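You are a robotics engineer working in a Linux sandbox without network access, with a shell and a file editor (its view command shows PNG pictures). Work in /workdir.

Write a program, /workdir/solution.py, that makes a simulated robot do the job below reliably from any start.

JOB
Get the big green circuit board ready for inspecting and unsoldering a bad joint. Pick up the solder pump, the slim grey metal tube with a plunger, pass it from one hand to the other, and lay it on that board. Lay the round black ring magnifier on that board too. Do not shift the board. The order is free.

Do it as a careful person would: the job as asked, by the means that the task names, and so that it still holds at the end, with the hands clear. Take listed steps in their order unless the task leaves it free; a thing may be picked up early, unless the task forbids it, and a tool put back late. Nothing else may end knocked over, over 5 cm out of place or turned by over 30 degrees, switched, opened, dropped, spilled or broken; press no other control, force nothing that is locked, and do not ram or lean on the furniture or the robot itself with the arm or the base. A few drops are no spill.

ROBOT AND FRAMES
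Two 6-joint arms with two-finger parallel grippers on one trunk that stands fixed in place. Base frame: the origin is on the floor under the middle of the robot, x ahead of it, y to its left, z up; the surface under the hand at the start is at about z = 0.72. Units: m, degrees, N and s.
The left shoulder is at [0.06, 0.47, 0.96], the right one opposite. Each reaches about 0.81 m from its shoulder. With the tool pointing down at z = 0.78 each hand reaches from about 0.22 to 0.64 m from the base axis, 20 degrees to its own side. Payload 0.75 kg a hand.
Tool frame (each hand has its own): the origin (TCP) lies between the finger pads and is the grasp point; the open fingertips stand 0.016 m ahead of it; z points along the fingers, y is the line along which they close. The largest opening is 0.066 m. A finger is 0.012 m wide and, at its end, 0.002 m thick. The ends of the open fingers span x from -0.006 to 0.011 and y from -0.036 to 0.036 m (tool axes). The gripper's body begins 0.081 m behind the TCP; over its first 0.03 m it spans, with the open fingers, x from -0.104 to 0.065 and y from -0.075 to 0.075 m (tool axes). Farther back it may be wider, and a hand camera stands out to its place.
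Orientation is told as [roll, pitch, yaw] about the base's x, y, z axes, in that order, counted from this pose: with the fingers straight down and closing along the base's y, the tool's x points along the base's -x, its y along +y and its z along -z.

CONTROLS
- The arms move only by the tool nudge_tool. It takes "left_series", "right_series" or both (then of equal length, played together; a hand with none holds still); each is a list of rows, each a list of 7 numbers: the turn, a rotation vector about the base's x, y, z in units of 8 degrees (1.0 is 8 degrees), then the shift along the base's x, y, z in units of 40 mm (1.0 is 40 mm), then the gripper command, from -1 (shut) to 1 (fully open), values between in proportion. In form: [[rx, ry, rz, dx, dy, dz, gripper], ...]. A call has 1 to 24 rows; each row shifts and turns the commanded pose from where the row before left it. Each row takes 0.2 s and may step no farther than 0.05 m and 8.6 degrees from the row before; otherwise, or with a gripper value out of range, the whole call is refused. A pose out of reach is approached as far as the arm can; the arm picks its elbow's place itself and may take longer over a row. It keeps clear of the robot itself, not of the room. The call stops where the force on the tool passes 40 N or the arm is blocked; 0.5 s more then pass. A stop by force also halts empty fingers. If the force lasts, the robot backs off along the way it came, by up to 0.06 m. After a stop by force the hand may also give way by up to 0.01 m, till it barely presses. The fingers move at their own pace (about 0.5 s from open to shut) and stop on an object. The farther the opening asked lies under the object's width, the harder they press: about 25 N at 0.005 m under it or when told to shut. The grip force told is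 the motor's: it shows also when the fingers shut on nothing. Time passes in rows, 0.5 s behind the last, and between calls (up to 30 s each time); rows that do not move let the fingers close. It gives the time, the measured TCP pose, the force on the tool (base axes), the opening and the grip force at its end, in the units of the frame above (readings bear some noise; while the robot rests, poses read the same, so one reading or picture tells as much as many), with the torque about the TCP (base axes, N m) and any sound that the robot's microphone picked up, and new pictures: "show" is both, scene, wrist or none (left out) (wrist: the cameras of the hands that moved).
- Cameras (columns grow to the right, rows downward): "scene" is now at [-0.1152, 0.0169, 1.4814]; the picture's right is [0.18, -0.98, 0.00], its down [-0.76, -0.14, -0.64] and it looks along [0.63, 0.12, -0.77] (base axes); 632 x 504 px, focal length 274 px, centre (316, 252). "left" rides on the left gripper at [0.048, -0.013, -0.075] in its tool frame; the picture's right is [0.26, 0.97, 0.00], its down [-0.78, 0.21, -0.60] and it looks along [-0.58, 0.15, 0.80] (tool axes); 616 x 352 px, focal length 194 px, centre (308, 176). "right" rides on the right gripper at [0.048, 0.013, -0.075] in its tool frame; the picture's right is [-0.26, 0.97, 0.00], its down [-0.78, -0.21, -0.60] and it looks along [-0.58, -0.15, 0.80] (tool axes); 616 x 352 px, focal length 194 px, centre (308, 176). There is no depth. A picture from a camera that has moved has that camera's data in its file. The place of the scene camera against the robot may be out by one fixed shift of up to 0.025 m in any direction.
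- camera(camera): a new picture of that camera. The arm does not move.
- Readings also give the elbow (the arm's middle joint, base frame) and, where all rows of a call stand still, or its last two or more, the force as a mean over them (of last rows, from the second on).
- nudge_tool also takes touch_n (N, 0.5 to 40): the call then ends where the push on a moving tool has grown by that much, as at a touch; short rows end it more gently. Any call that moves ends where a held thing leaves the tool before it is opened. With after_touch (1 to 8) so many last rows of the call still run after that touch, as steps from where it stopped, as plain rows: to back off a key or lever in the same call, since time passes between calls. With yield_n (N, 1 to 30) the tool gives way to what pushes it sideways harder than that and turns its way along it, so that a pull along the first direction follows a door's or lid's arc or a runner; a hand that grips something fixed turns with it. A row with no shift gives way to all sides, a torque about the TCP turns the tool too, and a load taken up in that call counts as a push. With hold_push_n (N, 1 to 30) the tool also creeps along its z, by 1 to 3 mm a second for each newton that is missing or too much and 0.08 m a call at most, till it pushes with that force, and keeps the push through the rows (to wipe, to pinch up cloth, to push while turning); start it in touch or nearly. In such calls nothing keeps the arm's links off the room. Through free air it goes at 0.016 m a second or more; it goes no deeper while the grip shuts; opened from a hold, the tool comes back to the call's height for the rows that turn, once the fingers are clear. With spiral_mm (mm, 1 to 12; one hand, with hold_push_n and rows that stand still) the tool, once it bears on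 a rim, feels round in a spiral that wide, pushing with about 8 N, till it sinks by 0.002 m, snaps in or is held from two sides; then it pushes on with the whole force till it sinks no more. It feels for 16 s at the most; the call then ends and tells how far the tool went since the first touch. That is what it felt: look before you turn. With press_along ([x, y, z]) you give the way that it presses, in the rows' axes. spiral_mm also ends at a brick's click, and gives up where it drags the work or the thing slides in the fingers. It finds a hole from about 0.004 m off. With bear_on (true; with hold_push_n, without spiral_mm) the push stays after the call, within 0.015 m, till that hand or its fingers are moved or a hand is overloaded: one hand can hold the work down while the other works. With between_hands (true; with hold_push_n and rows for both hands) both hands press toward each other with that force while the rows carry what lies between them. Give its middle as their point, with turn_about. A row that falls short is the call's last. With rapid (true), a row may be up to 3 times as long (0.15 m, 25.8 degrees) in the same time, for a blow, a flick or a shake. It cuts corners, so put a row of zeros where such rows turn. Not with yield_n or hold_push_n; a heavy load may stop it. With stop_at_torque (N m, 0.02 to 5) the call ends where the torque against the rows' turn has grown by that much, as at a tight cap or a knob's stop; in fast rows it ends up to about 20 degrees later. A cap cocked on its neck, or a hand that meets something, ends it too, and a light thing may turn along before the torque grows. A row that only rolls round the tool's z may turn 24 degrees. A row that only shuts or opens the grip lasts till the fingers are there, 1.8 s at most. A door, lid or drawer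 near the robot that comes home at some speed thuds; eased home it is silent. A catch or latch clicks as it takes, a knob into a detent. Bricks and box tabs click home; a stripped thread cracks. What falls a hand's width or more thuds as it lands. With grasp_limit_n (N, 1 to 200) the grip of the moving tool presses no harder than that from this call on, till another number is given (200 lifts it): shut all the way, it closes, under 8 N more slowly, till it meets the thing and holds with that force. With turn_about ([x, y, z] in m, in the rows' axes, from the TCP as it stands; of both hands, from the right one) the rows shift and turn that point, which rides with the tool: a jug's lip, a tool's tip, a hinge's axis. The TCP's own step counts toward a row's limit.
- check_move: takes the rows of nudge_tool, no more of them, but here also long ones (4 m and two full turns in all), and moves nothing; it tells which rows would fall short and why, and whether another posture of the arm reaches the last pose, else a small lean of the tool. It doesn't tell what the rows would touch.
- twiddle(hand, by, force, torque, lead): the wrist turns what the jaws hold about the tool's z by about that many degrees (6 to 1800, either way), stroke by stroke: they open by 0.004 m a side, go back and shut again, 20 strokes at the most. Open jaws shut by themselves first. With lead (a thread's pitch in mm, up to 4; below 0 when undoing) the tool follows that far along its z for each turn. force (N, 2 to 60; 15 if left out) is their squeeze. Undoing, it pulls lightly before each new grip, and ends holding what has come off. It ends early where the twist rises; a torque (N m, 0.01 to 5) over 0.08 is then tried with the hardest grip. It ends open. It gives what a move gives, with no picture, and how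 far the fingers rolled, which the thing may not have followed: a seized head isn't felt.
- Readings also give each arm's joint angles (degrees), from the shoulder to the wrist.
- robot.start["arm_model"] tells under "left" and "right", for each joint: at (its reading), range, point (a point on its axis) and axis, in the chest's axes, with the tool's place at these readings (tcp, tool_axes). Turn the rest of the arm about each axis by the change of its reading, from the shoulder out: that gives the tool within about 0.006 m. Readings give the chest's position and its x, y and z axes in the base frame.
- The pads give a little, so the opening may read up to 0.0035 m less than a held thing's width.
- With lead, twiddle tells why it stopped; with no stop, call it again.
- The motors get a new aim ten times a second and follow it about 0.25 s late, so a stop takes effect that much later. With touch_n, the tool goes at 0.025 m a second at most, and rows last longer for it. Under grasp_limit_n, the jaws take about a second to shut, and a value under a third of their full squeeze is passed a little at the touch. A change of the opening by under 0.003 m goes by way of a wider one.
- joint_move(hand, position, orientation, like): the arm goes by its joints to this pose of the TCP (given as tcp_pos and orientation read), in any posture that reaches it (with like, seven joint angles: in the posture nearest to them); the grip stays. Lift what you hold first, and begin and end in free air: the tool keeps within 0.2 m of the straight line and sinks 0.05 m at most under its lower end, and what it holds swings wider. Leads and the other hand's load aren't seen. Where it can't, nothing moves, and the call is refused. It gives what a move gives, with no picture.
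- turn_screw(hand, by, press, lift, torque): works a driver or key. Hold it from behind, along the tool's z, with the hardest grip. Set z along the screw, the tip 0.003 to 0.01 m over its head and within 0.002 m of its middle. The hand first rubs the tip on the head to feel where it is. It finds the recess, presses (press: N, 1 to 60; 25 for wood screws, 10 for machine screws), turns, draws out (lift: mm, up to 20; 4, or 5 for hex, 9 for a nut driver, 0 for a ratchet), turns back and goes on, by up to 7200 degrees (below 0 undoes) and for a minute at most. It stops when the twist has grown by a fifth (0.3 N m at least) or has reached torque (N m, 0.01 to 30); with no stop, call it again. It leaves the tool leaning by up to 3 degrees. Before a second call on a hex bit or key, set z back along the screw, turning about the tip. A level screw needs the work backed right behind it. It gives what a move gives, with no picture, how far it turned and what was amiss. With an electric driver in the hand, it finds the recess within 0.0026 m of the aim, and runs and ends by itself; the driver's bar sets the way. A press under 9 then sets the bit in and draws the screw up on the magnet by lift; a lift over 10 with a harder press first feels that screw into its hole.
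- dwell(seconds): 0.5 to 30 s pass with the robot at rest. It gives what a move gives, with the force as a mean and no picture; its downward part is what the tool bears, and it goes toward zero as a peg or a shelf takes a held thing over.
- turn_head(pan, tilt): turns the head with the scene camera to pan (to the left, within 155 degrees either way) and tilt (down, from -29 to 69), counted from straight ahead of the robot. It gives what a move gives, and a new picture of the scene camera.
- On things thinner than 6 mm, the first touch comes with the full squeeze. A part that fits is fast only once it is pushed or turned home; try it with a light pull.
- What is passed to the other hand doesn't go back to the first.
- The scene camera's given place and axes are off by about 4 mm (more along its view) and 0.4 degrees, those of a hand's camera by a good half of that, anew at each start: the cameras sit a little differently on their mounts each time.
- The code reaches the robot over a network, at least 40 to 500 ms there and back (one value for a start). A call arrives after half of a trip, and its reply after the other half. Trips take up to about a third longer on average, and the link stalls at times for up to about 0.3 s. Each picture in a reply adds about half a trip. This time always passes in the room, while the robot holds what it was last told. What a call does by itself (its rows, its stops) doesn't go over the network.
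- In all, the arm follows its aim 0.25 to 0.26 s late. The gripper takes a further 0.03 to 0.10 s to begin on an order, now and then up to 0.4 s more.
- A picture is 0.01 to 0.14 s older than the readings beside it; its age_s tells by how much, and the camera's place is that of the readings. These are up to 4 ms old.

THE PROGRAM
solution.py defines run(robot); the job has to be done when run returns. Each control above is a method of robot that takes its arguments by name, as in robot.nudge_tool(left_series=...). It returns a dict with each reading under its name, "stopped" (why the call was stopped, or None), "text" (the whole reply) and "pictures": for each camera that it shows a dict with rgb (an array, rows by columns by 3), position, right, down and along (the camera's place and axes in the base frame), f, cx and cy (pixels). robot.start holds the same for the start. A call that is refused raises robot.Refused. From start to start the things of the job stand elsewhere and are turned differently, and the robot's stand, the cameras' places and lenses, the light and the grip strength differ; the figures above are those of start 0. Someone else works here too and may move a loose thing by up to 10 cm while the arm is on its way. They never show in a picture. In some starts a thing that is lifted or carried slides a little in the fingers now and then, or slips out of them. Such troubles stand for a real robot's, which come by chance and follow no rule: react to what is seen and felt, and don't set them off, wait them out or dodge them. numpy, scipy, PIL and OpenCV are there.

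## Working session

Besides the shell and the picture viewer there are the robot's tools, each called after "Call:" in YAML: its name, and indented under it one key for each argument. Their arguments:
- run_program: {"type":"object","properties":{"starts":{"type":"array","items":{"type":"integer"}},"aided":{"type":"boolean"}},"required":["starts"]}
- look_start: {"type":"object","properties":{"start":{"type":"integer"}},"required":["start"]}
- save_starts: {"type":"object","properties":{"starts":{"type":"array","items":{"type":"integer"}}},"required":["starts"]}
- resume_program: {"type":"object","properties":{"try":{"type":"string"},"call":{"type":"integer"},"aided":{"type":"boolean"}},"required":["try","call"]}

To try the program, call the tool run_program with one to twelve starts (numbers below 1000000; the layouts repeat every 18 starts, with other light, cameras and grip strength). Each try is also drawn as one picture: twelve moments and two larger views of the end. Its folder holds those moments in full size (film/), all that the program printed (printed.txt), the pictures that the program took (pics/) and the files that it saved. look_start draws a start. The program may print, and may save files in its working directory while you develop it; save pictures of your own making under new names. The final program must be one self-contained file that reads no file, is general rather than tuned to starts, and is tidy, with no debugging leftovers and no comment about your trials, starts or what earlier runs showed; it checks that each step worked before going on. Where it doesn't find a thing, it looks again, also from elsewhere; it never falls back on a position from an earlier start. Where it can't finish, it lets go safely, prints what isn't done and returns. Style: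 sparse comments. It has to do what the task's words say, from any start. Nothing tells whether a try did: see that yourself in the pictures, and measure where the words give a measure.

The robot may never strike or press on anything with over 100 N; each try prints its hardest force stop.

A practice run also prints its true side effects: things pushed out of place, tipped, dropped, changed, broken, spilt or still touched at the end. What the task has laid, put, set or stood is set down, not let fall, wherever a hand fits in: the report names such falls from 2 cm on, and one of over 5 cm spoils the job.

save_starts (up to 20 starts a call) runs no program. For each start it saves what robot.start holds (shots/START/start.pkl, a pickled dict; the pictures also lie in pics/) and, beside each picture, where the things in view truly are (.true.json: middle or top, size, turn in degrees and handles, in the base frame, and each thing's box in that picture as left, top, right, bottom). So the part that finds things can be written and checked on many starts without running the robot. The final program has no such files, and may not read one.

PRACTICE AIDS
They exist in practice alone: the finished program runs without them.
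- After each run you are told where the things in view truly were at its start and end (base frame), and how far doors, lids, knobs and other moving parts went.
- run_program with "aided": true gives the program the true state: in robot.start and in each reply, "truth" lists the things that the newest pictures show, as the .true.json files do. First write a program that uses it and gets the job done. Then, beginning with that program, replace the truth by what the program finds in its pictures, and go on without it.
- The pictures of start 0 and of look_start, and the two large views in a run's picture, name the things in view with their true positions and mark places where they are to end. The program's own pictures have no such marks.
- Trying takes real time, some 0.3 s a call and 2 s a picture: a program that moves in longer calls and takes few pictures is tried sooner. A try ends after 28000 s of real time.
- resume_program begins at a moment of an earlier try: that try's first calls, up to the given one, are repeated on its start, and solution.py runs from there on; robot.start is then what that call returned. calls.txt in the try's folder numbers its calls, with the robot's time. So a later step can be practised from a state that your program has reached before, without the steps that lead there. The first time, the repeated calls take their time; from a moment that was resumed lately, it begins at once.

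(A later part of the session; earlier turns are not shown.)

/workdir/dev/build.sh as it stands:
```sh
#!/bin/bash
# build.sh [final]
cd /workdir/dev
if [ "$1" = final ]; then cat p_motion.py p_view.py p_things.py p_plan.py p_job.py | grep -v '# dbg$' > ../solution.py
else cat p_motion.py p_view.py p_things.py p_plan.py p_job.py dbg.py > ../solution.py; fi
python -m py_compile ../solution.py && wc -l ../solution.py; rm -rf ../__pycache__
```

```bash
cd /workdir/dev; cat p_plan.py
```

```text
class Bench:
    """The table, the board with the heat sink under it, the tub on which it lies and what has been laid on it."""
    TOP = np.array([0.175, 0.09])

    def __init__(self, board, laid):
        self.board, self.laid = board, laid
        middle = board.carry([-0.002, 0.069, 0])
        self.tub = Pose(np.r_[middle[:2], TABLE + 0.035], turn("z", azimuth(board.rot[:, 0]) + 16))
        self.overhang = [(board @ Pose(-0.005 * UP), np.r_[self.TOP, 0.007]),
                         (board @ Pose(np.array([0.1, -0.05, -0.017])), np.array([0.043, 0.02, 0.017]))]

    def clearance(self, points, fixtures=True):
        boxes = [*self.overhang, (self.tub, [0.089, 0.089, 0.035])] * fixtures
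        for thing, pose in self.laid.items():
            low, high = thing.BULK.min(0), thing.BULK.max(0)
            boxes.append((pose @ Pose((low + high) / 2), (high - low) / 2))
        over = [np.abs(pose.local(points)) - half for pose, half in boxes]
        return min((np.linalg.norm(np.maximum(o, 0), axis=-1).min() for o in over), default=1)

    def hidden(self, eye, points):
        """The share of these points on the table that the board hides from the eye."""
        eye, points = self.board.local(eye), self.board.local(points)
        crossings = points + points[:, 2:] / (points[:, 2:] - eye[2]) * (eye - points)
        return (np.abs(crossings[:, :2]) < self.TOP).all(1).mean()

    def screened(self, view, point):
        """The view of what lies at that point: the board hides some of the table."""
        return view if self.on_board(point) else view.past(self.board.carry(Board.BULK))

    def on_board(self, point, margin=0.0):
        local = self.board.local(point)
        return (np.abs(local[:2]) < self.TOP - margin).all() and local[2] > -0.03

    def ground(self, point):
        """The frame of the surface under a point."""
        return self.board if self.on_board(point) else Pose(TABLE * UP)

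    def lying(self, thing, point, yaw):
        """The pose of a thing that rests on the surface under this point."""
        ground = self.ground(point)
        turned = turn("z", yaw - azimuth(ground.rot[:, 0]))
        return ground @ Pose(np.r_[ground.local(point)[:2], thing.HEIGHT], turned)

    def places(self, thing, middle, extent):
        """Where a thing could lie within that extent round a point: on the table, and on the board."""
        flat = lattice(middle[:2] - extent, middle[:2] + extent, thing.SPACING)
        low = np.c_[flat, np.full(len(flat), TABLE + thing.HEIGHT)]
        high = self.board.local(np.c_[flat, np.full(len(flat), self.board.pos[2])]) * [1, 1, 0]
        high = self.board.carry(high[(np.abs(high[:, :2]) < self.TOP - 0.005).all(1)] + thing.HEIGHT * UP)
        return low[np.abs(self.tub.local(low)[:, :2]).max(1) > 0.089], high


def cheapest(options, surcharge, what):
    """The option (cost, ...) whose cost and surcharge are least together."""
    best, least = None, np.inf
    for cost, *option in sorted(options, key=lambda option: option[0]):
        if cost >= least:
            break
        total = cost + surcharge(*option)
        if total < least:
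            best, least = option, total
    if best is None:
        raise Unplanned("found no way to " + what)
    note('   plan', what, 'cost %.2f' % least)  # dbg
    return best


def crowding(clearance, wanted=0.025):
    return np.inf if clearance < 0.0045 else 1.5 * max(0, wanted / clearance - 1)


def plan_look(bench, arm, point):
    """A place from which the hand's camera sees the ground round a point, also under the board."""
    radial, points = azimuth(point - arm.shoulder), arm.bulk()
    around = point + lattice([-0.05, -0.05, 0], [0.05, 0.05, 0], 0.01)
    options = [((pitch / 25)**2 + (aside / 40)**2 + 20 * away,
                Pose(point, tool(radial + aside, pitch)) @ Pose(np.array([0.03, 0, -away])))
               for pitch, aside, away in product(range(-8, 49, 8), range(-60, 61, 20), (0.14, 0.17, 0.2, 0.24))]

    def surcharge(place):
        hidden = 0 if bench.on_board(point) else bench.hidden(place.carry(EYE), around)
        return arm.strain(place) + crowding(bench.clearance(place.carry(points)), 0.04) + 10 * hidden

    return cheapest(options, surcharge, "look there")[0]


def plan_grip(bench, arm, thing, pose):
    """The place of the tool, relative to a lying thing, at which to shut the fingers."""
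    on_board = bench.on_board(pose.pos)
    tips = np.vstack([finger(thing.OPENING if on_board else thing.WIDTH, side) for side in (1, -1)])
    floor = (0.004 if on_board else thing.FLOOR) - thing.HEIGHT
    options = []
    for cost, point, rot in thing.grips():
        grip = Pose(point - rot @ PAD, rot).backed(TIP - thing.DEPTH)
        shallow = max(0, (floor - grip.carry(tips)[:, 2].min()) / -rot[2, 2])
        options.append((cost + 3 * (shallow / 0.004)**2, grip.backed(shallow)))
    points = hand(thing.OPENING)
    points, housing = points[points[:, 2] < -0.02] if on_board else points, points[points[:, 2] < -0.06]

    def surcharge(grip):
        way = [(pose @ grip).backed(away) for away in (0, 0.025, 0.05, STANDOFFS[0])]
        strain = arm.strain(way[0], way[-1])
        if strain == np.inf:
            return strain
        above = way[0].carry(housing)[:, 2].min() - TABLE - 0.005
        return strain + crowding(min(above, *(bench.clearance(place.carry(points)) for place in way)))

    return cheapest(options, surcharge, "grip the " + thing.NAME)[0]


def plan_way_out(bench, arm, thing, pose):
    """The shifts that take a gripped thing out from beside or under the board, and up."""
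    if bench.on_board(pose.pos):
        return [0.04 * UP]
    points = np.vstack([arm.place.carry(hand(thing.WIDTH)), pose.carry(thing.BULK)])
    back = 0.008 * arm.place.rot[:, 2] / arm.place.rot[2, 2]
    now = min(bench.clearance(points + back), 0.02)
    options = [(length * (12 + 30 * max(way[0], 0)), back + length * way)
               for length, way in product(np.arange(0, 0.16, 0.015), circle(np.arange(0, 360, 20)))]

    def surcharge(shift):
        if min(bench.clearance(points + part) for part in np.linspace(back, shift, 5)) < 0.8 * now:
            return np.inf
        room = min(bench.clearance(points + shift + height * UP) for height in np.arange(0, 0.1, 0.014))
        return arm.strain(arm.place.moved(shift)) + crowding(room, 0.045)

    shift, = cheapest(options, surcharge, "lift the " + thing.NAME + " clear")
    return [back, shift, shift + 0.032 * UP] if (shift != back).any() else [shift + 0.032 * UP]


def plan_meeting(bench, giver, taker):
    """Where the giver holds the pump, low over the board, and the taker's place relative to the pump."""
    side, hold = SIDES[taker.side], giver.hold
    flip = 180 * (hold.rot[0, 0] > 0)
    pitch, given, taking = Pump.pitch(hold), giver.bulk(), hand(0.05)
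    along = np.clip(hold.local(PAD)[0] - 0.042, -0.025, -0.019)
    options = []
    for yaw, roll, apart, (across, height) in product(range(-40, 41, 10), range(30, 71, 5), (105, 115),
                                                      product((0, 0.02), (0.058, 0.07, 0.085))):
        rot = turn("ZX", [yaw, side * roll]) @ tool(flip, pitch)
        give = Pose(bench.board.carry([-0.056, side * across, height]) - rot @ hold.carry(Pump.MIDDLE), rot)
        rot = tool(yaw, 12, side * (roll - apart))
        take = Pose((give @ hold).carry([along, 0, 0]) - rot @ PAD, rot).backed(TIP - Pump.DEPTH)
        options.append((((yaw + 15 * side) / 40)**2 + (115 - apart) / 30 + 40 * height + 25 * across, give, take))

    def surcharge(give, take):
        strain = giver.strain(give, give.backed(0.08)) + taker.strain(take, take.backed(0.07), take.backed(0.12))
        if strain == np.inf:
            return strain
        return strain + crowding(bench.clearance(np.vstack([give.carry(given), take.carry(taking)])), 0.03)

    give, take = cheapest(options, surcharge, "bring the hands together")
    return give, (give @ hold).inverse() @ take


def plan_rest(bench, arm, ground, spots):
    """The place of the tool at which the held thing comes to rest on one of the spots, given as (cost, point)."""
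    thing, points = arm.thing, arm.bulk()
    middle = arm.hold.carry(thing.MIDDLE)
    leans = []
    for tilt, roll in product(range(-12, 13, 3), range(-30, 31, 6)):
        rot = tool(0, thing.pitch(arm.hold) + tilt, roll)
        height = -((points - middle) @ rot[2]).min()
        leans.append((((height - thing.HEIGHT) / 0.003)**2 + (tilt / 8)**2 + (roll / 20)**2, rot, height))
    leans = sorted(leans, key=lambda lean: lean[0])[:30]
    turns = {aside: turn("z", aside) for aside in range(-180, 180, 10)}
    options = []
    for far, spot in spots:
        radial = turn("z", azimuth(ground.rot.T @ (ground.carry(spot) - arm.shoulder)))
        options += [(far + cost + (aside / 35)**2, spot + height * UP, radial @ turned @ rot)
                    for (cost, rot, height), (aside, turned) in product(leans, turns.items())]

    def placed(point, rot):
        return ground @ Pose(point - rot @ middle, rot)

    def surcharge(point, rot):
        place = placed(point, rot)
        strain = arm.strain(place, place.moved(0.06 * UP))
        if strain == np.inf:
            return strain
        return strain + crowding(bench.clearance(place.carry(points), ground is not bench.board))

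    return placed(*cheapest(options, surcharge, "lay the " + thing.NAME))
```

```bash
cd /workdir/dev; cat p_job.py
```

```text
class Job:
    def __init__(self, robot):
        self.robot, self.body = robot, Body(robot)
        self.arms = self.body.arms
        self.bench = self.overview = self.taker = None
        self.last_seen, self.laid = {}, {}

    def other(self, arm):
        return self.arms[arm is self.arms[0]]

    def travel(self, arm, goal, *via, show=False):
        """Takes the hand to goal, as high as it takes to keep it and its load clear on the way."""
        points, start = arm.bulk(), arm.place
        for height in np.arange(TABLE + 0.08, TABLE + 0.34, 0.02):
            stops = [place.raised(height) for place in (start, *via, goal)]
            way = [place for a, b in zip(stops, stops[1:]) for place in arm.between(a, b, np.linspace(0, 1, 9))]
            swept = np.vstack([place.carry(points) for place in way])
            if swept[:, 2].min() > TABLE + 0.05 and self.bench.clearance(swept) > 0.035:
                break
        if height > start.pos[2] + 0.005:
            self.body.move(arm, stops[0], step=0.02)
        return self.body.move(arm, *stops[1:], *[goal] * bool(height > goal.pos[2]), step=0.025, show=show)

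    @staticmethod
    def home(arm):
        side = SIDES[arm.side]
        return Pose(np.array([0.36, 0.36 * side, 1.02]), tool(-10 * side, 0, -30 * side))

    def park(self, arm):
        if np.linalg.norm(arm.place.pos - self.home(arm).pos) > 0.06:
            self.travel(arm, self.home(arm))

    def find_board(self):
        if self.bench:
            for arm in self.arms:
                self.park(arm)
        pictures = self.body.play({arm: arm.rows([self.home(arm)], 0.025) for arm in self.arms}, True)
        places = lattice([0.25, -0.4, TABLE + Board.HEIGHT], [0.75, 0.4, TABLE + Board.HEIGHT], Board.SPACING)
        fits = []
        for pan, tilt in ((0, 48), (-15, 40), (15, 56)):
            view = View(self.robot.turn_head(pan=pan, tilt=tilt)["pictures"]["scene"])
            fits += [Fit(view, Board, Pose(guess.pos, guess.rot @ turn("ZYX", [flip, *Board.SLOPE])),
                         ways([0.012, 0.012, 0.005], [0.5, 0.5, 3]))
                     for guess in view.scan(Board, places, Board.HALO, 2) for flip in (0, 180)]
            fit = max(fits, key=lambda fit: fit.score, default=None)
            note('board', [round(float(f.score), 2) for f in fits])  # dbg
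            if fit and fit.score > 0.5:
                break
        if not fit or fit.score < 0.35:
            raise Trouble("the circuit board is not to be seen")
        board = Pose(np.r_[fit.pose.pos[:2], TABLE + Board.HEIGHT],
                     turn("ZYX", [azimuth(fit.pose.rot[:, 0]), *Board.SLOPE]))
        self.bench, self.overview = Bench(board, self.laid), view
        for arm in self.arms:
            self.look(arm, pictures)

    def look(self, arm, pictures):
        """The view from this hand, after gauging the arm against the board where that shows."""
        board, view = self.bench.board, View(pictures[arm.side], arm)
        if arm.thing:
            view = view.past((arm.place @ arm.hold).carry(arm.thing.BULK))
        if view.extent(Board, board) > 12:
            fit = Fit(view, Board, board, arm.doubt(board.pos))
            if fit.score > 0.33:
                arm.gauge(fit.pose, board, fit.doubt)
            dbg(self, fit, fit.score > 0.33)  # dbg
        return View(pictures[arm.side], arm)

    def merit(self, fit):
        """On the plain table, clutter round a fit makes it suspect; on the patterned board, a pattern within it."""
        plain = fit.shape.CORE if self.bench.on_board(fit.pose.pos) else fit.shape.HALO
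        unrest = fit.view.unrest(plain, fit.pose.pos[None], fit.pose.rot[None])[0]
        return fit.score - 0.7 * unrest - 1.5 * max(0, 0.5 - fit.seen)

    def sight(self, view, thing, pose):
        """The fit of a thing that seems to lie about there; a hand's camera may be nearer, farther or askew."""
        guess = self.bench.lying(thing, pose.pos, azimuth(pose.rot[:, 0]))
        loose = float(bool(view.arm))
        nearer = np.r_[0.04 * loose * (view.camera.pos - guess.pos), 0, 0, 0]
        doubt = np.vstack([nearer, ways([0.007, 0.004, 0], [3 * loose, 3 * loose, 5], guess.rot)])
        fit = Fit(self.bench.screened(view, guess.pos), thing, guess, doubt)
        dbg(self, fit, self.merit(fit) > thing.SURE)  # dbg
        return fit

    def spot(self, view, thing, middle, extent):
        """Fits of what looks most like the thing round that point, the best first."""
        table, board = self.bench.places(thing, middle, extent)
        guesses = self.bench.screened(view, TABLE * UP).scan(thing, table, thing.HALO, 3)
        guesses += view.scan(thing, board, thing.CORE, 3) if view.arm else []
        fits = [max((self.sight(view, thing, guess @ end) for end in thing.ENDS), key=self.merit) for guess in guesses]
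        return sorted(fits, key=self.merit, reverse=True)

    def hints(self, thing):
        """Points worth a close look: where it was last, what the head sees, then all over the bench."""
        if thing in self.last_seen:
            yield self.last_seen.pop(thing)
        for pan, tilt in ((0, 48), (10, 56)):
            for arm in self.arms:
                self.park(arm)
            view = View(self.robot.turn_head(pan=pan, tilt=tilt)["pictures"]["scene"])
            fits = self.spot(view, thing, np.array([0.46, 0]), np.array([0.24, 0.56]))
            fits.sort(key=lambda fit: 0.4 * np.linalg.norm(fit.pose.pos - self.bench.board.pos) - self.merit(fit))
            yield from (fit.pose.carry(thing.MIDDLE) for fit in fits[:2])
        under = ([u, v, -Board.HEIGHT] for u, v in ((-0.09, -0.08), (0.04, -0.08), (-0.15, 0.06)))
        yield from map(self.bench.board.carry, (thing.SPOT, *under))
        for y, x in product((-0.36, -0.2, 0.2, 0.36), (0.38, 0.55)):
            yield np.array([x, y, TABLE])

    def reacher(self, thing, point):
        """The arm on that side; once the pump is passed, the taker keeps it as far as it reaches."""
        def distance(arm):
            return np.linalg.norm((point - arm.shoulder)[:2])

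        if thing is Pump and self.taker and (distance(self.taker) < 0.7 or self.bench.on_board(point)):
            return self.taker
        return min(self.arms, key=distance)

    def view_of(self, arm, point):
        self.park(self.other(arm))
        place = plan_look(self.bench, arm, point)
        arm.opening = OPEN
        return self.look(arm, self.travel(arm, place, show=True))

    def find(self, thing):
        """The pose of the thing, taken from a close view that has it in the middle."""
        for hint in self.hints(thing):
            for _ in range(3):
                point = self.bench.lying(thing, hint, 0).pos
                try:
                    view = self.view_of(self.reacher(thing, point), point)
                except Unplanned:
                    break
                fit = next(iter(self.spot(view, thing, point, 0.16)), None)
                if not fit or self.merit(fit) < 0.8 * thing.SURE:
                    break
                hint = fit.pose.carry(thing.MIDDLE)
                if np.linalg.norm((hint - point)[:2]) < 0.05:
                    if self.merit(fit) < thing.SURE:
                        break
                    self.last_seen[thing] = hint
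                    return self.bench.lying(thing, fit.pose.pos, thing.heading(view, fit.pose))
        raise Trouble("the " + thing.NAME + " is not to be seen")

    def follow(self, view, thing, pose, doubt, ends):
        """The pose of a thing that is being closed in on. Someone may have moved it meanwhile."""
        doubt = np.vstack([doubt, ways([0.005, 0.003, 0], [0, 0, 2], pose.rot)])
        view = self.bench.screened(view, pose.pos)
        fit = max((Fit(view, thing, pose @ end, doubt) for end in ends), key=lambda fit: fit.score)
        dbg(self, fit, fit.score > 0.45)  # dbg
        if fit.score < 0.45:
            raise Trouble("the " + thing.NAME + " is no longer where it was")
        yaw = azimuth((fit.pose if thing is Pump else pose).rot[:, 0])
        return Pose(fit.pose.pos, self.bench.lying(thing, pose.pos, yaw).rot)

    def pick(self, arm, thing, pose):
        self.park(self.other(arm))
        arm.opening = thing.OPENING
        for _ in range(3):
            before, grip = pose, plan_grip(self.bench, arm, thing, pose)
            view = self.look(arm, self.travel(arm, (pose @ grip).backed(STANDOFFS[0]), show=True))
            pose = self.follow(view, thing, pose, 1.3 * arm.doubt(pose.pos), thing.ENDS)
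            if np.linalg.norm((pose.pos - before.pos)[:2]) < 0.012:
                break
        for standoff in STANDOFFS[1:]:
            view = View(self.body.move(arm, (pose @ grip).backed(standoff), show=True)[arm.side], arm)
            pose = self.follow(view, thing, pose, ways([0.002, 0.002, 0.003], [2.5, 2.5, 0]), thing.ENDS[:1])
        place = pose @ grip
        self.body.move(arm, place.backed(0.004), step=0.006)
        short = arm.place.local(place.pos)[2]
        note('  grip miss', np.round(arm.place.local(place.pos) * 1000, 1))  # dbg
        if short > 0.01:
            raise Trouble("the fingers met something on the way down")
        arm.opening = thing.WIDTH + 0.008
        self.body.move(arm, place.backed(max(short - 0.006, 0)), step=0.003)
        note('  grip miss', np.round(arm.place.local(place.pos) * 1000, 1), self.robot.log[-1][2][arm.side + '_ft_force'])  # dbg
        way = plan_way_out(self.bench, arm, thing, pose)
        self.body.jaws(arm, 0)
        if not thing.GRIPS[0] < arm.width < thing.GRIPS[1]:
            raise Trouble("the fingers missed the " + thing.NAME)
        arm.take(thing, pose)
        self.body.move(arm, *map(arm.place.moved, way))

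    def check_hold(self, arm, pictures=None):
        """Measures how the thing sits in the fingers."""
        view, thing = self.look(arm, pictures or self.robot.camera(camera=arm.side)["pictures"]), arm.thing
        if arm.width < 0.003:
            raise Trouble("the " + thing.NAME + " slipped out")
        guess = arm.place @ arm.hold
        doubt = ways([0.006, 0.0015, 0.003], [1.5, 7, 1.5], arm.place.rot)
        fit = Fit(view, thing, guess, levered(doubt, guess.pos - arm.place.pos))
        dbg(self, fit, fit.score > 0.4, True)  # dbg
        if fit.score > 0.4:
            arm.hold = arm.place.inverse() @ fit.pose

    def hand_over(self, giver):
        taker = self.other(giver)
        self.check_hold(giver)
        for _ in range(3):
            if not 0.009 < giver.hold.local(PAD)[0] < 0.05:
                self.set_down(giver)
                raise Trouble("the solder pump left no room for the other hand")
            hold, (give, grip) = giver.hold, plan_meeting(self.bench, giver, taker)
            self.check_hold(giver, self.travel(giver, give.moved(0.025 * UP), show=True))
            if np.linalg.norm(giver.hold.pos - hold.pos) < 0.005 and abs(Pump.pitch(giver.hold) - Pump.pitch(hold)) < 7:
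                break
        self.check_hold(giver, self.body.move(giver, give, show=True))
        mishap(self, giver, 'meet')  # dbg
        pump = held = giver.place @ giver.hold
        doubt = np.vstack([giver.doubt(held.pos), ways([0.003, 0.002, 0.002], [0, 2, 2], held.rot)])
        taker.opening = 0.05
        self.travel(taker, (pump @ grip).backed(0.12))
        for standoff in (0.07, 0.03, 0.01):
            view = self.look(taker, self.body.move(taker, (pump @ grip).backed(standoff), show=True))
            fit = Fit(view, Pump, held, np.vstack([doubt, taker.doubt(held.pos)]))
            dbg(self, fit, fit.score > 0.38)  # dbg
            if fit.score < 0.38 or giver.width < Pump.GRIPS[0]:
                raise Trouble("the taking hand does not see the solder pump")
            pump = fit.pose
        for _ in range(2):
            self.body.move(taker, pump @ grip, step=0.006)
            miss = taker.place.local((pump @ grip).pos)
            note('  take miss', np.round(miss * 1000, 1))  # dbg
            if np.abs(miss).max() < 0.0025:
                break
        self.body.jaws(taker, 0)
        if not Pump.GRIPS[0] < taker.width < Pump.GRIPS[1]:
            raise Trouble("the taking hand missed the solder pump")
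        taker.take(Pump, pump)
        giver.thing, self.taker = None, taker
        self.body.jaws(giver, 0.05)
        self.body.move(giver, giver.place.backed(0.09), step=0.02)
        self.park(giver)

    def lay(self, arm, ground, spots, *via):
        """Lowers the thing by sight till it all but touches, so that nothing presses on the ground."""
        def strayed():
            return ground is self.bench.board and arm.gauged is not arm.reading

        thing = arm.thing
        mishap(self, arm, 'before ' + thing.NAME)  # dbg
        self.check_hold(arm)
        rest = plan_rest(self.bench, arm, ground, spots)
        self.check_hold(arm, self.travel(arm, rest.moved(0.045 * UP), *(Pose(p, rest.rot) for p in via), show=True))
        if strayed():
            self.find_board()
            raise Trouble("the circuit board was not where it had been seen")
        mishap(self, arm, 'over ' + thing.NAME)  # dbg
        rest = plan_rest(self.bench, arm, ground, spots)
        self.check_hold(arm, self.body.move(arm, rest.moved(0.025 * UP), show=True))
        aim = arm.reading.pos[2]
        for _ in range(8):
            if strayed():
                raise Trouble("the circuit board gives way")
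            room, borne = arm.room(ground), arm.reading.pos[2] > aim + 0.011
            note('  room %.1f lag %.1f' % (room * 1000, 1000 * (arm.reading.pos[2] - aim)))  # dbg
            if room < (0.015 if borne else 0.0025):
                break
            down = min(room, max(0.7 * room, 0.004))
            aim -= down
            self.check_hold(arm, self.body.move(arm, arm.place.moved(-down * UP), step=0.006, show=True))
        else:
            raise Trouble("the " + thing.NAME + " does not come down")
        pose = arm.place @ arm.hold
        arm.thing, self.last_seen[thing] = None, pose.carry(thing.MIDDLE)
        self.body.jaws(arm, arm.width + RELEASE)
        self.body.move(arm, arm.place.moved(0.06 * UP))
        return pose

    def set_down(self, arm):
        """Puts the held thing on a bare patch of the table, well away from the board."""
        table = Pose(TABLE * UP)
        loops = np.vstack([radius * circle(np.arange(0, 361, 15)) for radius in (0.02, 0.05, 0.08, 0.11)])
        spots = []
        for spot in lattice([0.36, 0.24, 0], [0.48, 0.42, 0], 0.03) * [1, SIDES[arm.side], 1]:
            point = table.carry(spot)
            unrest = self.overview.unrest(loops, point[None], table.rot[None])[0]
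            spots.append((20 * unrest + crowding(self.bench.clearance(point), 0.16), spot))
        self.lay(arm, table, sorted(spots, key=lambda spot: spot[0])[:4])

    def lay_on_board(self, arm):
        thing, board = arm.thing, self.bench.board
        spots = [(0, thing.SPOT)] + [(0.5 + 40 * np.linalg.norm(spot - thing.SPOT), spot) for spot in Board.BORNE]
        round_tub = board.local(arm.place.pos)[1] > 0.1
        via = [np.r_[board.carry([-0.17, 0.17, 0])[:2], TABLE]] * bool(round_tub)
        self.laid[thing] = self.lay(arm, board, spots, *via)
        self.inspect(arm)

    def inspect(self, arm):
        """Checks that all that was laid lies on the board."""
        middle = np.mean([pose.carry(thing.MIDDLE) for thing, pose in self.laid.items()], axis=0)
        view = self.view_of(arm, middle)
        for thing, pose in list(self.laid.items()):
            fit = self.sight(view, thing, pose)
            if fit.score < 0.45:
                fit = next(iter(self.spot(view, thing, pose.pos, 0.08)), fit)
            if fit.score > 0.45 and self.bench.on_board(fit.pose.carry(thing.MIDDLE), 0.015):
                self.laid[thing] = fit.pose
            else:
                del self.laid[thing]
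                print("The", thing.NAME, "is not seen on the board.")

    def recover(self):
        """Takes the hands back into free air; a hand that holds nothing opens."""
        for arm in sorted(self.arms, key=lambda arm: bool(arm.thing)):
            if arm.thing:
                self.body.jaws(arm, 0)
            if arm.thing and arm.width < 0.003:
                self.last_seen[arm.thing], arm.thing = arm.place.pos, None
            if not arm.thing and arm.opening == 0:
                self.body.jaws(arm, max(arm.width + RELEASE, 0.036))
            if arm.place.pos[2] < TABLE + 0.22:
                self.body.move(arm, arm.place.moved(0.04 * UP) if arm.thing else arm.place.backed(0.06))
            if self.other(arm).thing:
                self.park(arm)

    def put(self, thing):
        """Brings the thing onto the board, taking up the work wherever a mishap has left it."""
        arm = next((arm for arm in self.arms if arm.thing), None)
        if not arm:
            pose = self.find(thing)
            arm = self.reacher(thing, pose.pos)
            try:
                self.pick(arm, thing, pose)
            except Unplanned:
                if thing is Pump and not self.taker or not self.bench.on_board(pose.carry(thing.MIDDLE), 0.015):
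                    raise
                self.laid[thing] = pose
                return
        if thing is Pump and arm is not self.taker:
            self.hand_over(arm)
            arm = self.taker
        self.lay_on_board(arm)

    def attempt(self, step, *arguments):
        try:
            return step(*arguments)
        except Trouble as trouble:
            print("Setback:", trouble)
            note('## SETBACK', len(self.robot.log) - 1, trouble)  # dbg
        for _ in range(3):
            with suppress(Trouble):
                return self.recover()

    def work(self):
        self.find_board()
        for thing in (Pump, Ring) * 2:
            for _ in range(6):
                if thing not in self.laid:
                    self.attempt(self.put, thing)
            for arm in self.arms:
                if arm.thing:
                    self.attempt(self.set_down, arm)
            if any(arm.thing for arm in self.arms):
                raise Trouble("the " + thing.NAME + " cannot be set down")
        for arm in self.arms:
            self.attempt(self.park, arm)


def run(robot):
    robot = Rec(robot)  # dbg
    job = Job(robot)
    try:
        job.work()
    except Trouble as trouble:
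        print("Stopped:", trouble)
    finally:  # dbg
        dbg_end(job)  # dbg
    for thing in (Pump, Ring):
        if thing not in job.laid:
            print("Not done: the", thing.NAME, "does not lie on the board.")
```

```bash
cd /workdir/dev; ./build.sh; mkdir -p v25; cp p_*.py v25/
```

```text
1262 ../solution.py
```

Call:
run_program:
  starts: [62,65,66,67,68,69,70,71]

```text
start 62: the program ran to its end; ended at 216 s after 82 calls; force stops 0; side effects: none; picture: runs/023_start62/film.png
truly, at the start (base frame, m): solder pump middle [0.603, -0.379, 0.73], turned -89.0 degrees; green circuit board middle [0.553, -0.017, 0.785], turned -106.0 degrees; ring magnifier middle [0.502, 0.402, 0.728], turned -41.0 degrees; blue film capacitor middle [0.54, 0.081, 0.752], turned -49.0 degrees; black eight microfarad capacitor middle [0.529, 0.075, 0.733], turned -89.0 degrees; open parts tub middle [0.57, 0.05, 0.755], turned -90.0 degrees; black point-three microfarad capacitor middle [0.571, 0.081, 0.732], turned -87.0 degrees; brown four microfarad capacitor middle [0.62, 0.086, 0.755], turned -17.0 degrees; brown five microfarad capacitor middle [0.617, 0.077, 0.734], turned -9.0 degrees; black two microfarad capacitor middle [0.623, 0.033, 0.733], turned -4.0 degrees; long-nose pliers handle middle [0.74, 0.071, 0.732], turned to -0.0 degrees (shut 0.0, open 32.0); long-nose pliers middle [0.754, 0.083, 0.732], turned 92.0 degrees
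truly, at the end (base frame, m): solder pump middle [0.502, 0.04, 0.812], turned 135.0 degrees; green circuit board middle [0.553, -0.017, 0.785], turned -106.0 degrees; ring magnifier middle [0.422, 0.008, 0.809], turned 56.0 degrees; blue film capacitor middle [0.54, 0.081, 0.752], turned -49.0 degrees; solder pump plunger middle [0.56, -0.018, 0.81], slid to -0.0 (shut 0.0, open 0.032); black eight microfarad capacitor middle [0.529, 0.075, 0.733], turned -89.0 degrees
truly, parts that move: long-nose pliers handle turns from 0 (shut) to 32 (open) degrees: -0 at the start, -0 to -0 on the way, -0 at the end; solder pump plunger slides from 0 (shut) to 32 (open) mm: -0 at the start, -0 to -0 on the way, -0 at the end; solder pump button slides from 0 (shut) to 3 (open) mm: -0 at the start, -0 to -0 on the way, -0 at the end; wire strippers handle turns from 0 (shut) to 32 (open) degrees: -0 at the start, -0 to -0 on the way, -0 at the end; crocodile clip jaw turns from 0 (shut) to 24 (open) degrees: -0 at the start, -0 to -0 on the way, -0 at the end
Setback: the solder pump slipped out
Setback: stopped in row 6 (right hand): the held thing left the tool; the commanded pose is now the measured one

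start 65: the program ran to its end; ended at 163 s after 56 calls; force stops 0; side effects: none; picture: runs/023_start65/film.png
truly, at the start (base frame, m): solder pump middle [0.43, -0.333, 0.73], turned 98.0 degrees; green circuit board middle [0.503, -0.067, 0.785], turned -106.0 degrees; ring magnifier middle [0.483, 0.4, 0.728], turned -2.0 degrees; blue film capacitor middle [0.49, 0.031, 0.752], turned -49.0 degrees; black eight microfarad capacitor middle [0.479, 0.025, 0.733], turned -89.0 degrees; open parts tub middle [0.52, 0.0, 0.755], turned -90.0 degrees; brown four microfarad capacitor middle [0.57, 0.036, 0.755], turned -17.0 degrees; solder pump plunger middle [0.441, -0.414, 0.73], slid to -0.0 (shut 0.0, open 0.032); black wire offcut middle [0.623, -0.214, 0.726]; hand coil of solder middle [0.679, -0.231, 0.728], turned -78.0 degrees; long-nose pliers handle middle [0.69, 0.021, 0.732], turned to -0.0 degrees (shut 0.0, open 32.0)
truly, at the end (base frame, m): solder pump middle [0.455, -0.011, 0.812], turned 131.0 degrees; green circuit board middle [0.503, -0.067, 0.785], turned -106.0 degrees; ring magnifier middle [0.377, -0.042, 0.809], turned -118.0 degrees; solder pump plunger middle [0.508, -0.074, 0.81], slid to -0.0 (shut 0.0, open 0.032); black wire offcut middle [0.623, -0.214, 0.726]
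truly, parts that move: solder pump plunger slides from 0 (shut) to 32 (open) mm: -0 at the start, -0 to -0 on the way, -0 at the end; long-nose pliers handle turns from 0 (shut) to 32 (open) degrees: -0 at the start, -0 to -0 on the way, -0 at the end; solder pump button slides from 0 (shut) to 3 (open) mm: -0 at the start, -0 to -0 on the way, -0 at the end; wire strippers handle turns from 0 (shut) to 32 (open) degrees: -0 at the start, -0 to -0 on the way, -0 at the end

start 66: the program ran to its end; ended at 166 s after 58 calls; force stops 0; side effects: none; picture: runs/023_start66/film.png
truly, at the start (base frame, m): solder pump middle [0.416, -0.325, 0.73], turned 14.0 degrees; green circuit board middle [0.503, -0.067, 0.785], turned -106.0 degrees; ring magnifier middle [0.392, 0.286, 0.728], turned -27.0 degrees; blue film capacitor middle [0.49, 0.031, 0.752], turned -49.0 degrees; solder pump button middle [0.379, -0.335, 0.742], slid to -0.0 (shut 0.0, open 0.003); solder pump plunger middle [0.337, -0.345, 0.73], slid to -0.0 (shut 0.0, open 0.032); black point-three microfarad capacitor middle [0.521, 0.031, 0.732], turned -87.0 degrees; open parts tub middle [0.52, 0.0, 0.755], turned -90.0 degrees; brown four microfarad capacitor middle [0.57, 0.036, 0.755], turned -17.0 degrees; brown five microfarad capacitor middle [0.567, 0.027, 0.734], turned -9.0 degrees; black wire offcut middle [0.623, -0.214, 0.726]; hand coil of solder middle [0.679, -0.231, 0.728], turned -78.0 degrees; long-nose pliers handle middle [0.69, 0.021, 0.732], turned to -0.0 degrees (shut 0.0, open 32.0); long-nose pliers middle [0.704, 0.033, 0.732], turned 92.0 degrees; red screwdriver middle [0.813, -0.368, 0.736], turned -6.0 degrees; rusty flat file middle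 [0.715, -0.394, 0.726], turned 164.0 degrees
truly, at the end (base frame, m): solder pump middle [0.453, -0.012, 0.812], turned 133.0 degrees; green circuit board middle [0.503, -0.067, 0.785], turned -106.0 degrees; ring magnifier middle [0.378, -0.041, 0.809], turned -122.0 degrees; solder pump plunger middle [0.509, -0.071, 0.81], slid to -0.0 (shut 0.0, open 0.032); black wire offcut middle [0.623, -0.214, 0.726]; blue film capacitor middle [0.49, 0.031, 0.752], turned -49.0 degrees
truly, parts that move: solder pump button slides from 0 (shut) to 3 (open) mm: -0 at the start, -0 to -0 on the way, -0 at the end; solder pump plunger slides from 0 (shut) to 32 (open) mm: -0 at the start, -0 to -0 on the way, -0 at the end; long-nose pliers handle turns from 0 (shut) to 32 (open) degrees: -0 at the start, -0 to -0 on the way, -0 at the end

start 67: the program ran to its end; ended at 177 s after 62 calls; force stops 0; side effects: none; picture: runs/023_start67/film.png
truly, at the start (base frame, m): solder pump middle [0.397, -0.382, 0.73], turned 125.0 degrees; green circuit board middle [0.503, -0.117, 0.785], turned -106.0 degrees; ring magnifier middle [0.503, 0.127, 0.728], turned 140.0 degrees; solder pump plunger middle [0.445, -0.448, 0.73], slid to -0.0 (shut 0.0, open 0.032); blue film capacitor middle [0.49, -0.019, 0.752], turned -49.0 degrees; black eight microfarad capacitor middle [0.479, -0.025, 0.733], turned -89.0 degrees; open parts tub middle [0.52, -0.05, 0.755], turned -90.0 degrees; black point-three microfarad capacitor middle [0.521, -0.019, 0.732], turned -87.0 degrees; brown four microfarad capacitor middle [0.57, -0.014, 0.755], turned -17.0 degrees; brown five microfarad capacitor middle [0.567, -0.023, 0.734], turned -9.0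 degrees; black wire offcut middle [0.623, -0.264, 0.726]; hand coil of solder middle [0.679, -0.281, 0.728], turned -78.0 degrees; rusty flat file middle [0.715, -0.444, 0.726], turned 164.0 degrees; red screwdriver middle [0.813, -0.418, 0.736], turned -6.0 degrees; long-nose pliers handle middle [0.69, -0.029, 0.732], turned to -0.0 degrees (shut 0.0, open 32.0); terminal strip middle [0.777, -0.43, 0.73], turned -85.0 degrees
truly, at the end (base frame, m): solder pump middle [0.418, -0.04, 0.814], turned 123.0 degrees; green circuit board middle [0.503, -0.117, 0.785], turned -106.0 degrees; ring magnifier middle [0.375, -0.095, 0.809], turned 159.0 degrees; solder pump plunger middle [0.463, -0.109, 0.811], slid to -0.0 (shut 0.0, open 0.032); black wire offcut middle [0.623, -0.264, 0.726]; forty-seven ohm resistor middle [0.65, 0.493, 0.725], turned -82.0 degrees; hand coil of solder middle [0.679, -0.281, 0.728], turned -78.0 degrees; rusty flat file middle [0.715, -0.444, 0.726], turned 164.0 degrees; red screwdriver middle [0.813, -0.418, 0.736], turned -6.0 degrees; open parts tub middle [0.52, -0.05, 0.755], turned -90.0 degrees
truly, parts that move: solder pump plunger slides from 0 (shut) to 32 (open) mm: -0 at the start, -0 to -0 on the way, -0 at the end; long-nose pliers handle turns from 0 (shut) to 32 (open) degrees: -0 at the start, -0 to -0 on the way, -0 at the end; solder pump button slides from 0 (shut) to 3 (open) mm: -0 at the start, -0 to -0 on the way, -0 at the end; wire strippers handle turns from 0 (shut) to 32 (open) degrees: -0 at the start, -0 to -0 on the way, -0 at the end
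Setback: the solder pump is no longer where it was

start 68: the program ran to its end; ended at 562 s after 197 calls; force stops 0; side effects: none; picture: runs/023_start68/film.png
truly, at the start (base frame, m): solder pump middle [0.511, -0.26, 0.73], turned -10.0 degrees; green circuit board middle [0.553, -0.067, 0.785], turned -106.0 degrees; ring magnifier middle [0.526, 0.378, 0.728], turned 115.0 degrees; blue film capacitor middle [0.54, 0.031, 0.752], turned -49.0 degrees; black eight microfarad capacitor middle [0.529, 0.025, 0.733], turned -89.0 degrees; black point-three microfarad capacitor middle [0.571, 0.031, 0.732], turned -87.0 degrees; open parts tub middle [0.57, 0.0, 0.755], turned -90.0 degrees; brown four microfarad capacitor middle [0.62, 0.036, 0.755], turned -17.0 degrees; solder pump plunger middle [0.43, -0.246, 0.73], slid to -0.0 (shut 0.0, open 0.032); brown five microfarad capacitor middle [0.617, 0.027, 0.734], turned -9.0 degrees; black one microfarad capacitor middle [0.619, -0.014, 0.752], turned -7.0 degrees; black two microfarad capacitor middle [0.623, -0.017, 0.733], turned -4.0 degrees; long-nose pliers handle middle [0.74, 0.021, 0.732], turned to -0.0 degrees (shut 0.0, open 32.0); long-nose pliers middle [0.754, 0.033, 0.732], turned 92.0 degrees
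truly, at the end (base frame, m): solder pump middle [0.468, -0.38, 0.73], turned -168.0 degrees; green circuit board middle [0.553, -0.067, 0.785], turned -106.0 degrees; ring magnifier middle [0.423, -0.04, 0.81], turned 74.0 degrees; solder pump plunger middle [0.548, -0.363, 0.73], slid to -0.0 (shut 0.0, open 0.032)
truly, parts that move: solder pump plunger slides from 0 (shut) to 32 (open) mm: -0 at the start, -0 to -0 on the way, -0 at the end; long-nose pliers handle turns from 0 (shut) to 32 (open) degrees: -0 at the start, -0 to -0 on the way, -0 at the end; solder pump button slides from 0 (shut) to 3 (open) mm: -0 at the start, -0 to -0 on the way, -0 at the end; wire strippers handle turns from 0 (shut) to 32 (open) degrees: -0 at the start, -0 to -0 on the way, -0 at the end
Setback: the solder pump is no longer where it was
Setback: the taking hand does not see the solder pump
Setback: the taking hand does not see the solder pump
Setback: the taking hand does not see the solder pump
Setback: the taking hand does not see the solder pump
Setback: the taking hand does not see the solder pump
Setback: the fingers missed the ring magnifier
Setback: the taking hand does not see the solder pump
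Setback: the taking hand does not see the solder pump
Setback: the taking hand does not see the solder pump
Setback: the taking hand does not see the solder pump
Setback: the taking hand does not see the solder pump
Setback: the taking hand does not see the solder pump
Not done: the solder pump does not lie on the board.

start 69: the program ran to its end; ended at 180 s after 57 calls; force stops 0; side effects: none; picture: runs/023_start69/film.png
truly, at the start (base frame, m): solder pump middle [0.462, -0.215, 0.73], turned 10.0 degrees; green circuit board middle [0.503, -0.017, 0.785], turned -106.0 degrees; ring magnifier middle [0.521, 0.269, 0.728], turned -61.0 degrees; blue film capacitor middle [0.49, 0.081, 0.752], turned -49.0 degrees; black eight microfarad capacitor middle [0.479, 0.075, 0.733], turned -89.0 degrees; open parts tub middle [0.52, 0.05, 0.755], turned -90.0 degrees; black point-three microfarad capacitor middle [0.521, 0.081, 0.732], turned -87.0 degrees; brown four microfarad capacitor middle [0.57, 0.086, 0.755], turned -17.0 degrees; brown five microfarad capacitor middle [0.567, 0.077, 0.734], turned -9.0 degrees; solder pump button middle [0.424, -0.221, 0.742], slid to -0.0 (shut 0.0, open 0.003); solder pump plunger middle [0.381, -0.229, 0.73], slid to -0.0 (shut 0.0, open 0.032); long-nose pliers handle middle [0.69, 0.071, 0.732], turned to -0.0 degrees (shut 0.0, open 32.0); long-nose pliers middle [0.704, 0.083, 0.732], turned 92.0 degrees; black wire offcut middle [0.623, -0.164, 0.726]; red test lead middle [0.763, 0.182, 0.74]; black test lead middle [0.766, 0.198, 0.737]
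truly, at the end (base frame, m): solder pump middle [0.452, 0.032, 0.813], turned 131.0 degrees; green circuit board middle [0.503, -0.017, 0.785], turned -106.0 degrees; ring magnifier middle [0.378, 0.008, 0.81], turned -118.0 degrees; blue film capacitor middle [0.49, 0.081, 0.752], turned -49.0 degrees; solder pump plunger middle [0.506, -0.03, 0.81], slid to -0.0 (shut 0.0, open 0.032); black point-three microfarad capacitor middle [0.521, 0.081, 0.732], turned -87.0 degrees; brown four microfarad capacitor middle [0.57, 0.086, 0.755], turned -17.0 degrees; black wire offcut middle [0.623, -0.164, 0.726]
truly, parts that move: solder pump button slides from 0 (shut) to 3 (open) mm: -0 at the start, -0 to -0 on the way, -0 at the end; solder pump plunger slides from 0 (shut) to 32 (open) mm: -0 at the start, -0 to -0 on the way, -0 at the end; long-nose pliers handle turns from 0 (shut) to 32 (open) degrees: -0 at the start, -0 to -0 on the way, -0 at the end

start 70: the program ran to its end; ended at 183 s after 64 calls; force stops 0; side effects: none; picture: runs/023_start70/film.png
truly, at the start (base frame, m): solder pump middle [0.457, -0.402, 0.73], turned 153.0 degrees; green circuit board middle [0.503, -0.067, 0.785], turned -106.0 degrees; ring magnifier middle [0.531, 0.153, 0.728], turned 25.0 degrees; solder pump plunger middle [0.53, -0.439, 0.73], slid to -0.0 (shut 0.0, open 0.032); blue film capacitor middle [0.49, 0.031, 0.752], turned -49.0 degrees; black wire offcut middle [0.623, -0.214, 0.726]; open parts tub middle [0.52, 0.0, 0.755], turned -90.0 degrees; black point-three microfarad capacitor middle [0.521, 0.031, 0.732], turned -87.0 degrees; rusty flat file middle [0.715, -0.394, 0.726], turned 164.0 degrees; hand coil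 of solder middle [0.679, -0.231, 0.728], turned -78.0 degrees; red screwdriver middle [0.813, -0.368, 0.736], turned -6.0 degrees; brown four microfarad capacitor middle [0.57, 0.036, 0.755], turned -17.0 degrees; brown five microfarad capacitor middle [0.567, 0.027, 0.734], turned -9.0 degrees; terminal strip middle [0.777, -0.381, 0.73], turned -85.0 degrees; wire strippers middle [0.796, -0.459, 0.732], turned -62.0 degrees; grey wire offcut middle [0.766, -0.501, 0.725]
truly, at the end (base frame, m): solder pump middle [0.458, -0.016, 0.813], turned 129.0 degrees; green circuit board middle [0.503, -0.067, 0.785], turned -106.0 degrees; ring magnifier middle [0.372, -0.037, 0.81], turned 39.0 degrees; solder pump plunger middle [0.51, -0.079, 0.81], slid to -0.0 (shut 0.0, open 0.032); black wire offcut middle [0.623, -0.214, 0.726]; forty-seven ohm resistor middle [0.65, 0.543, 0.725], turned -82.0 degrees
truly, parts that move: solder pump plunger slides from 0 (shut) to 32 (open) mm: -0 at the start, -0 to -0 on the way, -0 at the end; solder pump button slides from 0 (shut) to 3 (open) mm: -0 at the start, -0 to -0 on the way, -0 at the end; wire strippers handle turns from 0 (shut) to 32 (open) degrees: -0 at the start, -0 to -0 on the way, -0 at the end; long-nose pliers handle turns from 0 (shut) to 32 (open) degrees: -0 at the start, -0 to -0 on the way, -0 at the end
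Setback: the solder pump is no longer where it was

start 71: the program ran to its end; ended at 163 s after 61 calls; force stops 0; side effects: none; picture: runs/023_start71/film.png
truly, at the start (base frame, m): solder pump middle [0.46, -0.376, 0.73], turned -31.0 degrees; green circuit board middle [0.503, -0.067, 0.785], turned -106.0 degrees; ring magnifier middle [0.429, 0.334, 0.728], turned -44.0 degrees; solder pump button middle [0.427, -0.357, 0.742], slid to -0.0 (shut 0.0, open 0.003); solder pump plunger middle [0.39, -0.335, 0.73], slid to -0.0 (shut 0.0, open 0.032); blue film capacitor middle [0.49, 0.031, 0.752], turned -49.0 degrees; black wire offcut middle [0.623, -0.214, 0.726]; black eight microfarad capacitor middle [0.479, 0.025, 0.733], turned -89.0 degrees; open parts tub middle [0.52, 0.0, 0.755], turned -90.0 degrees; black point-three microfarad capacitor middle [0.521, 0.031, 0.732], turned -87.0 degrees; hand coil of solder middle [0.679, -0.231, 0.728], turned -78.0 degrees; brown four microfarad capacitor middle [0.57, 0.036, 0.755], turned -17.0 degrees; brown five microfarad capacitor middle [0.567, 0.027, 0.734], turned -9.0 degrees; red screwdriver middle [0.813, -0.368, 0.736], turned -6.0 degrees; rusty flat file middle [0.715, -0.394, 0.726], turned 164.0 degrees; long-nose pliers handle middle [0.69, 0.021, 0.732], turned to -0.0 degrees (shut 0.0, open 32.0)
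truly, at the end (base frame, m): solder pump middle [0.449, -0.014, 0.813], turned 128.0 degrees; green circuit board middle [0.503, -0.067, 0.785], turned -106.0 degrees; ring magnifier middle [0.373, -0.037, 0.81], turned 40.0 degrees; solder pump plunger middle [0.5, -0.078, 0.811], slid to -0.0 (shut 0.0, open 0.032); black wire offcut middle [0.623, -0.214, 0.726]; forty-seven ohm resistor middle [0.65, 0.543, 0.725], turned -82.0 degrees
truly, parts that move: solder pump button slides from 0 (shut) to 3 (open) mm: -0 at the start, -0 to -0 on the way, -0 at the end; solder pump plunger slides from 0 (shut) to 32 (open) mm: -0 at the start, -0 to -0 on the way, -0 at the end; long-nose pliers handle turns from 0 (shut) to 32 (open) degrees: -0 at the start, -0 to -0 on the way, -0 at the end; wire strippers handle turns from 0 (shut) to 32 (open) degrees: -0 at the start, -0 to -0 on the way, -0 at the end
```

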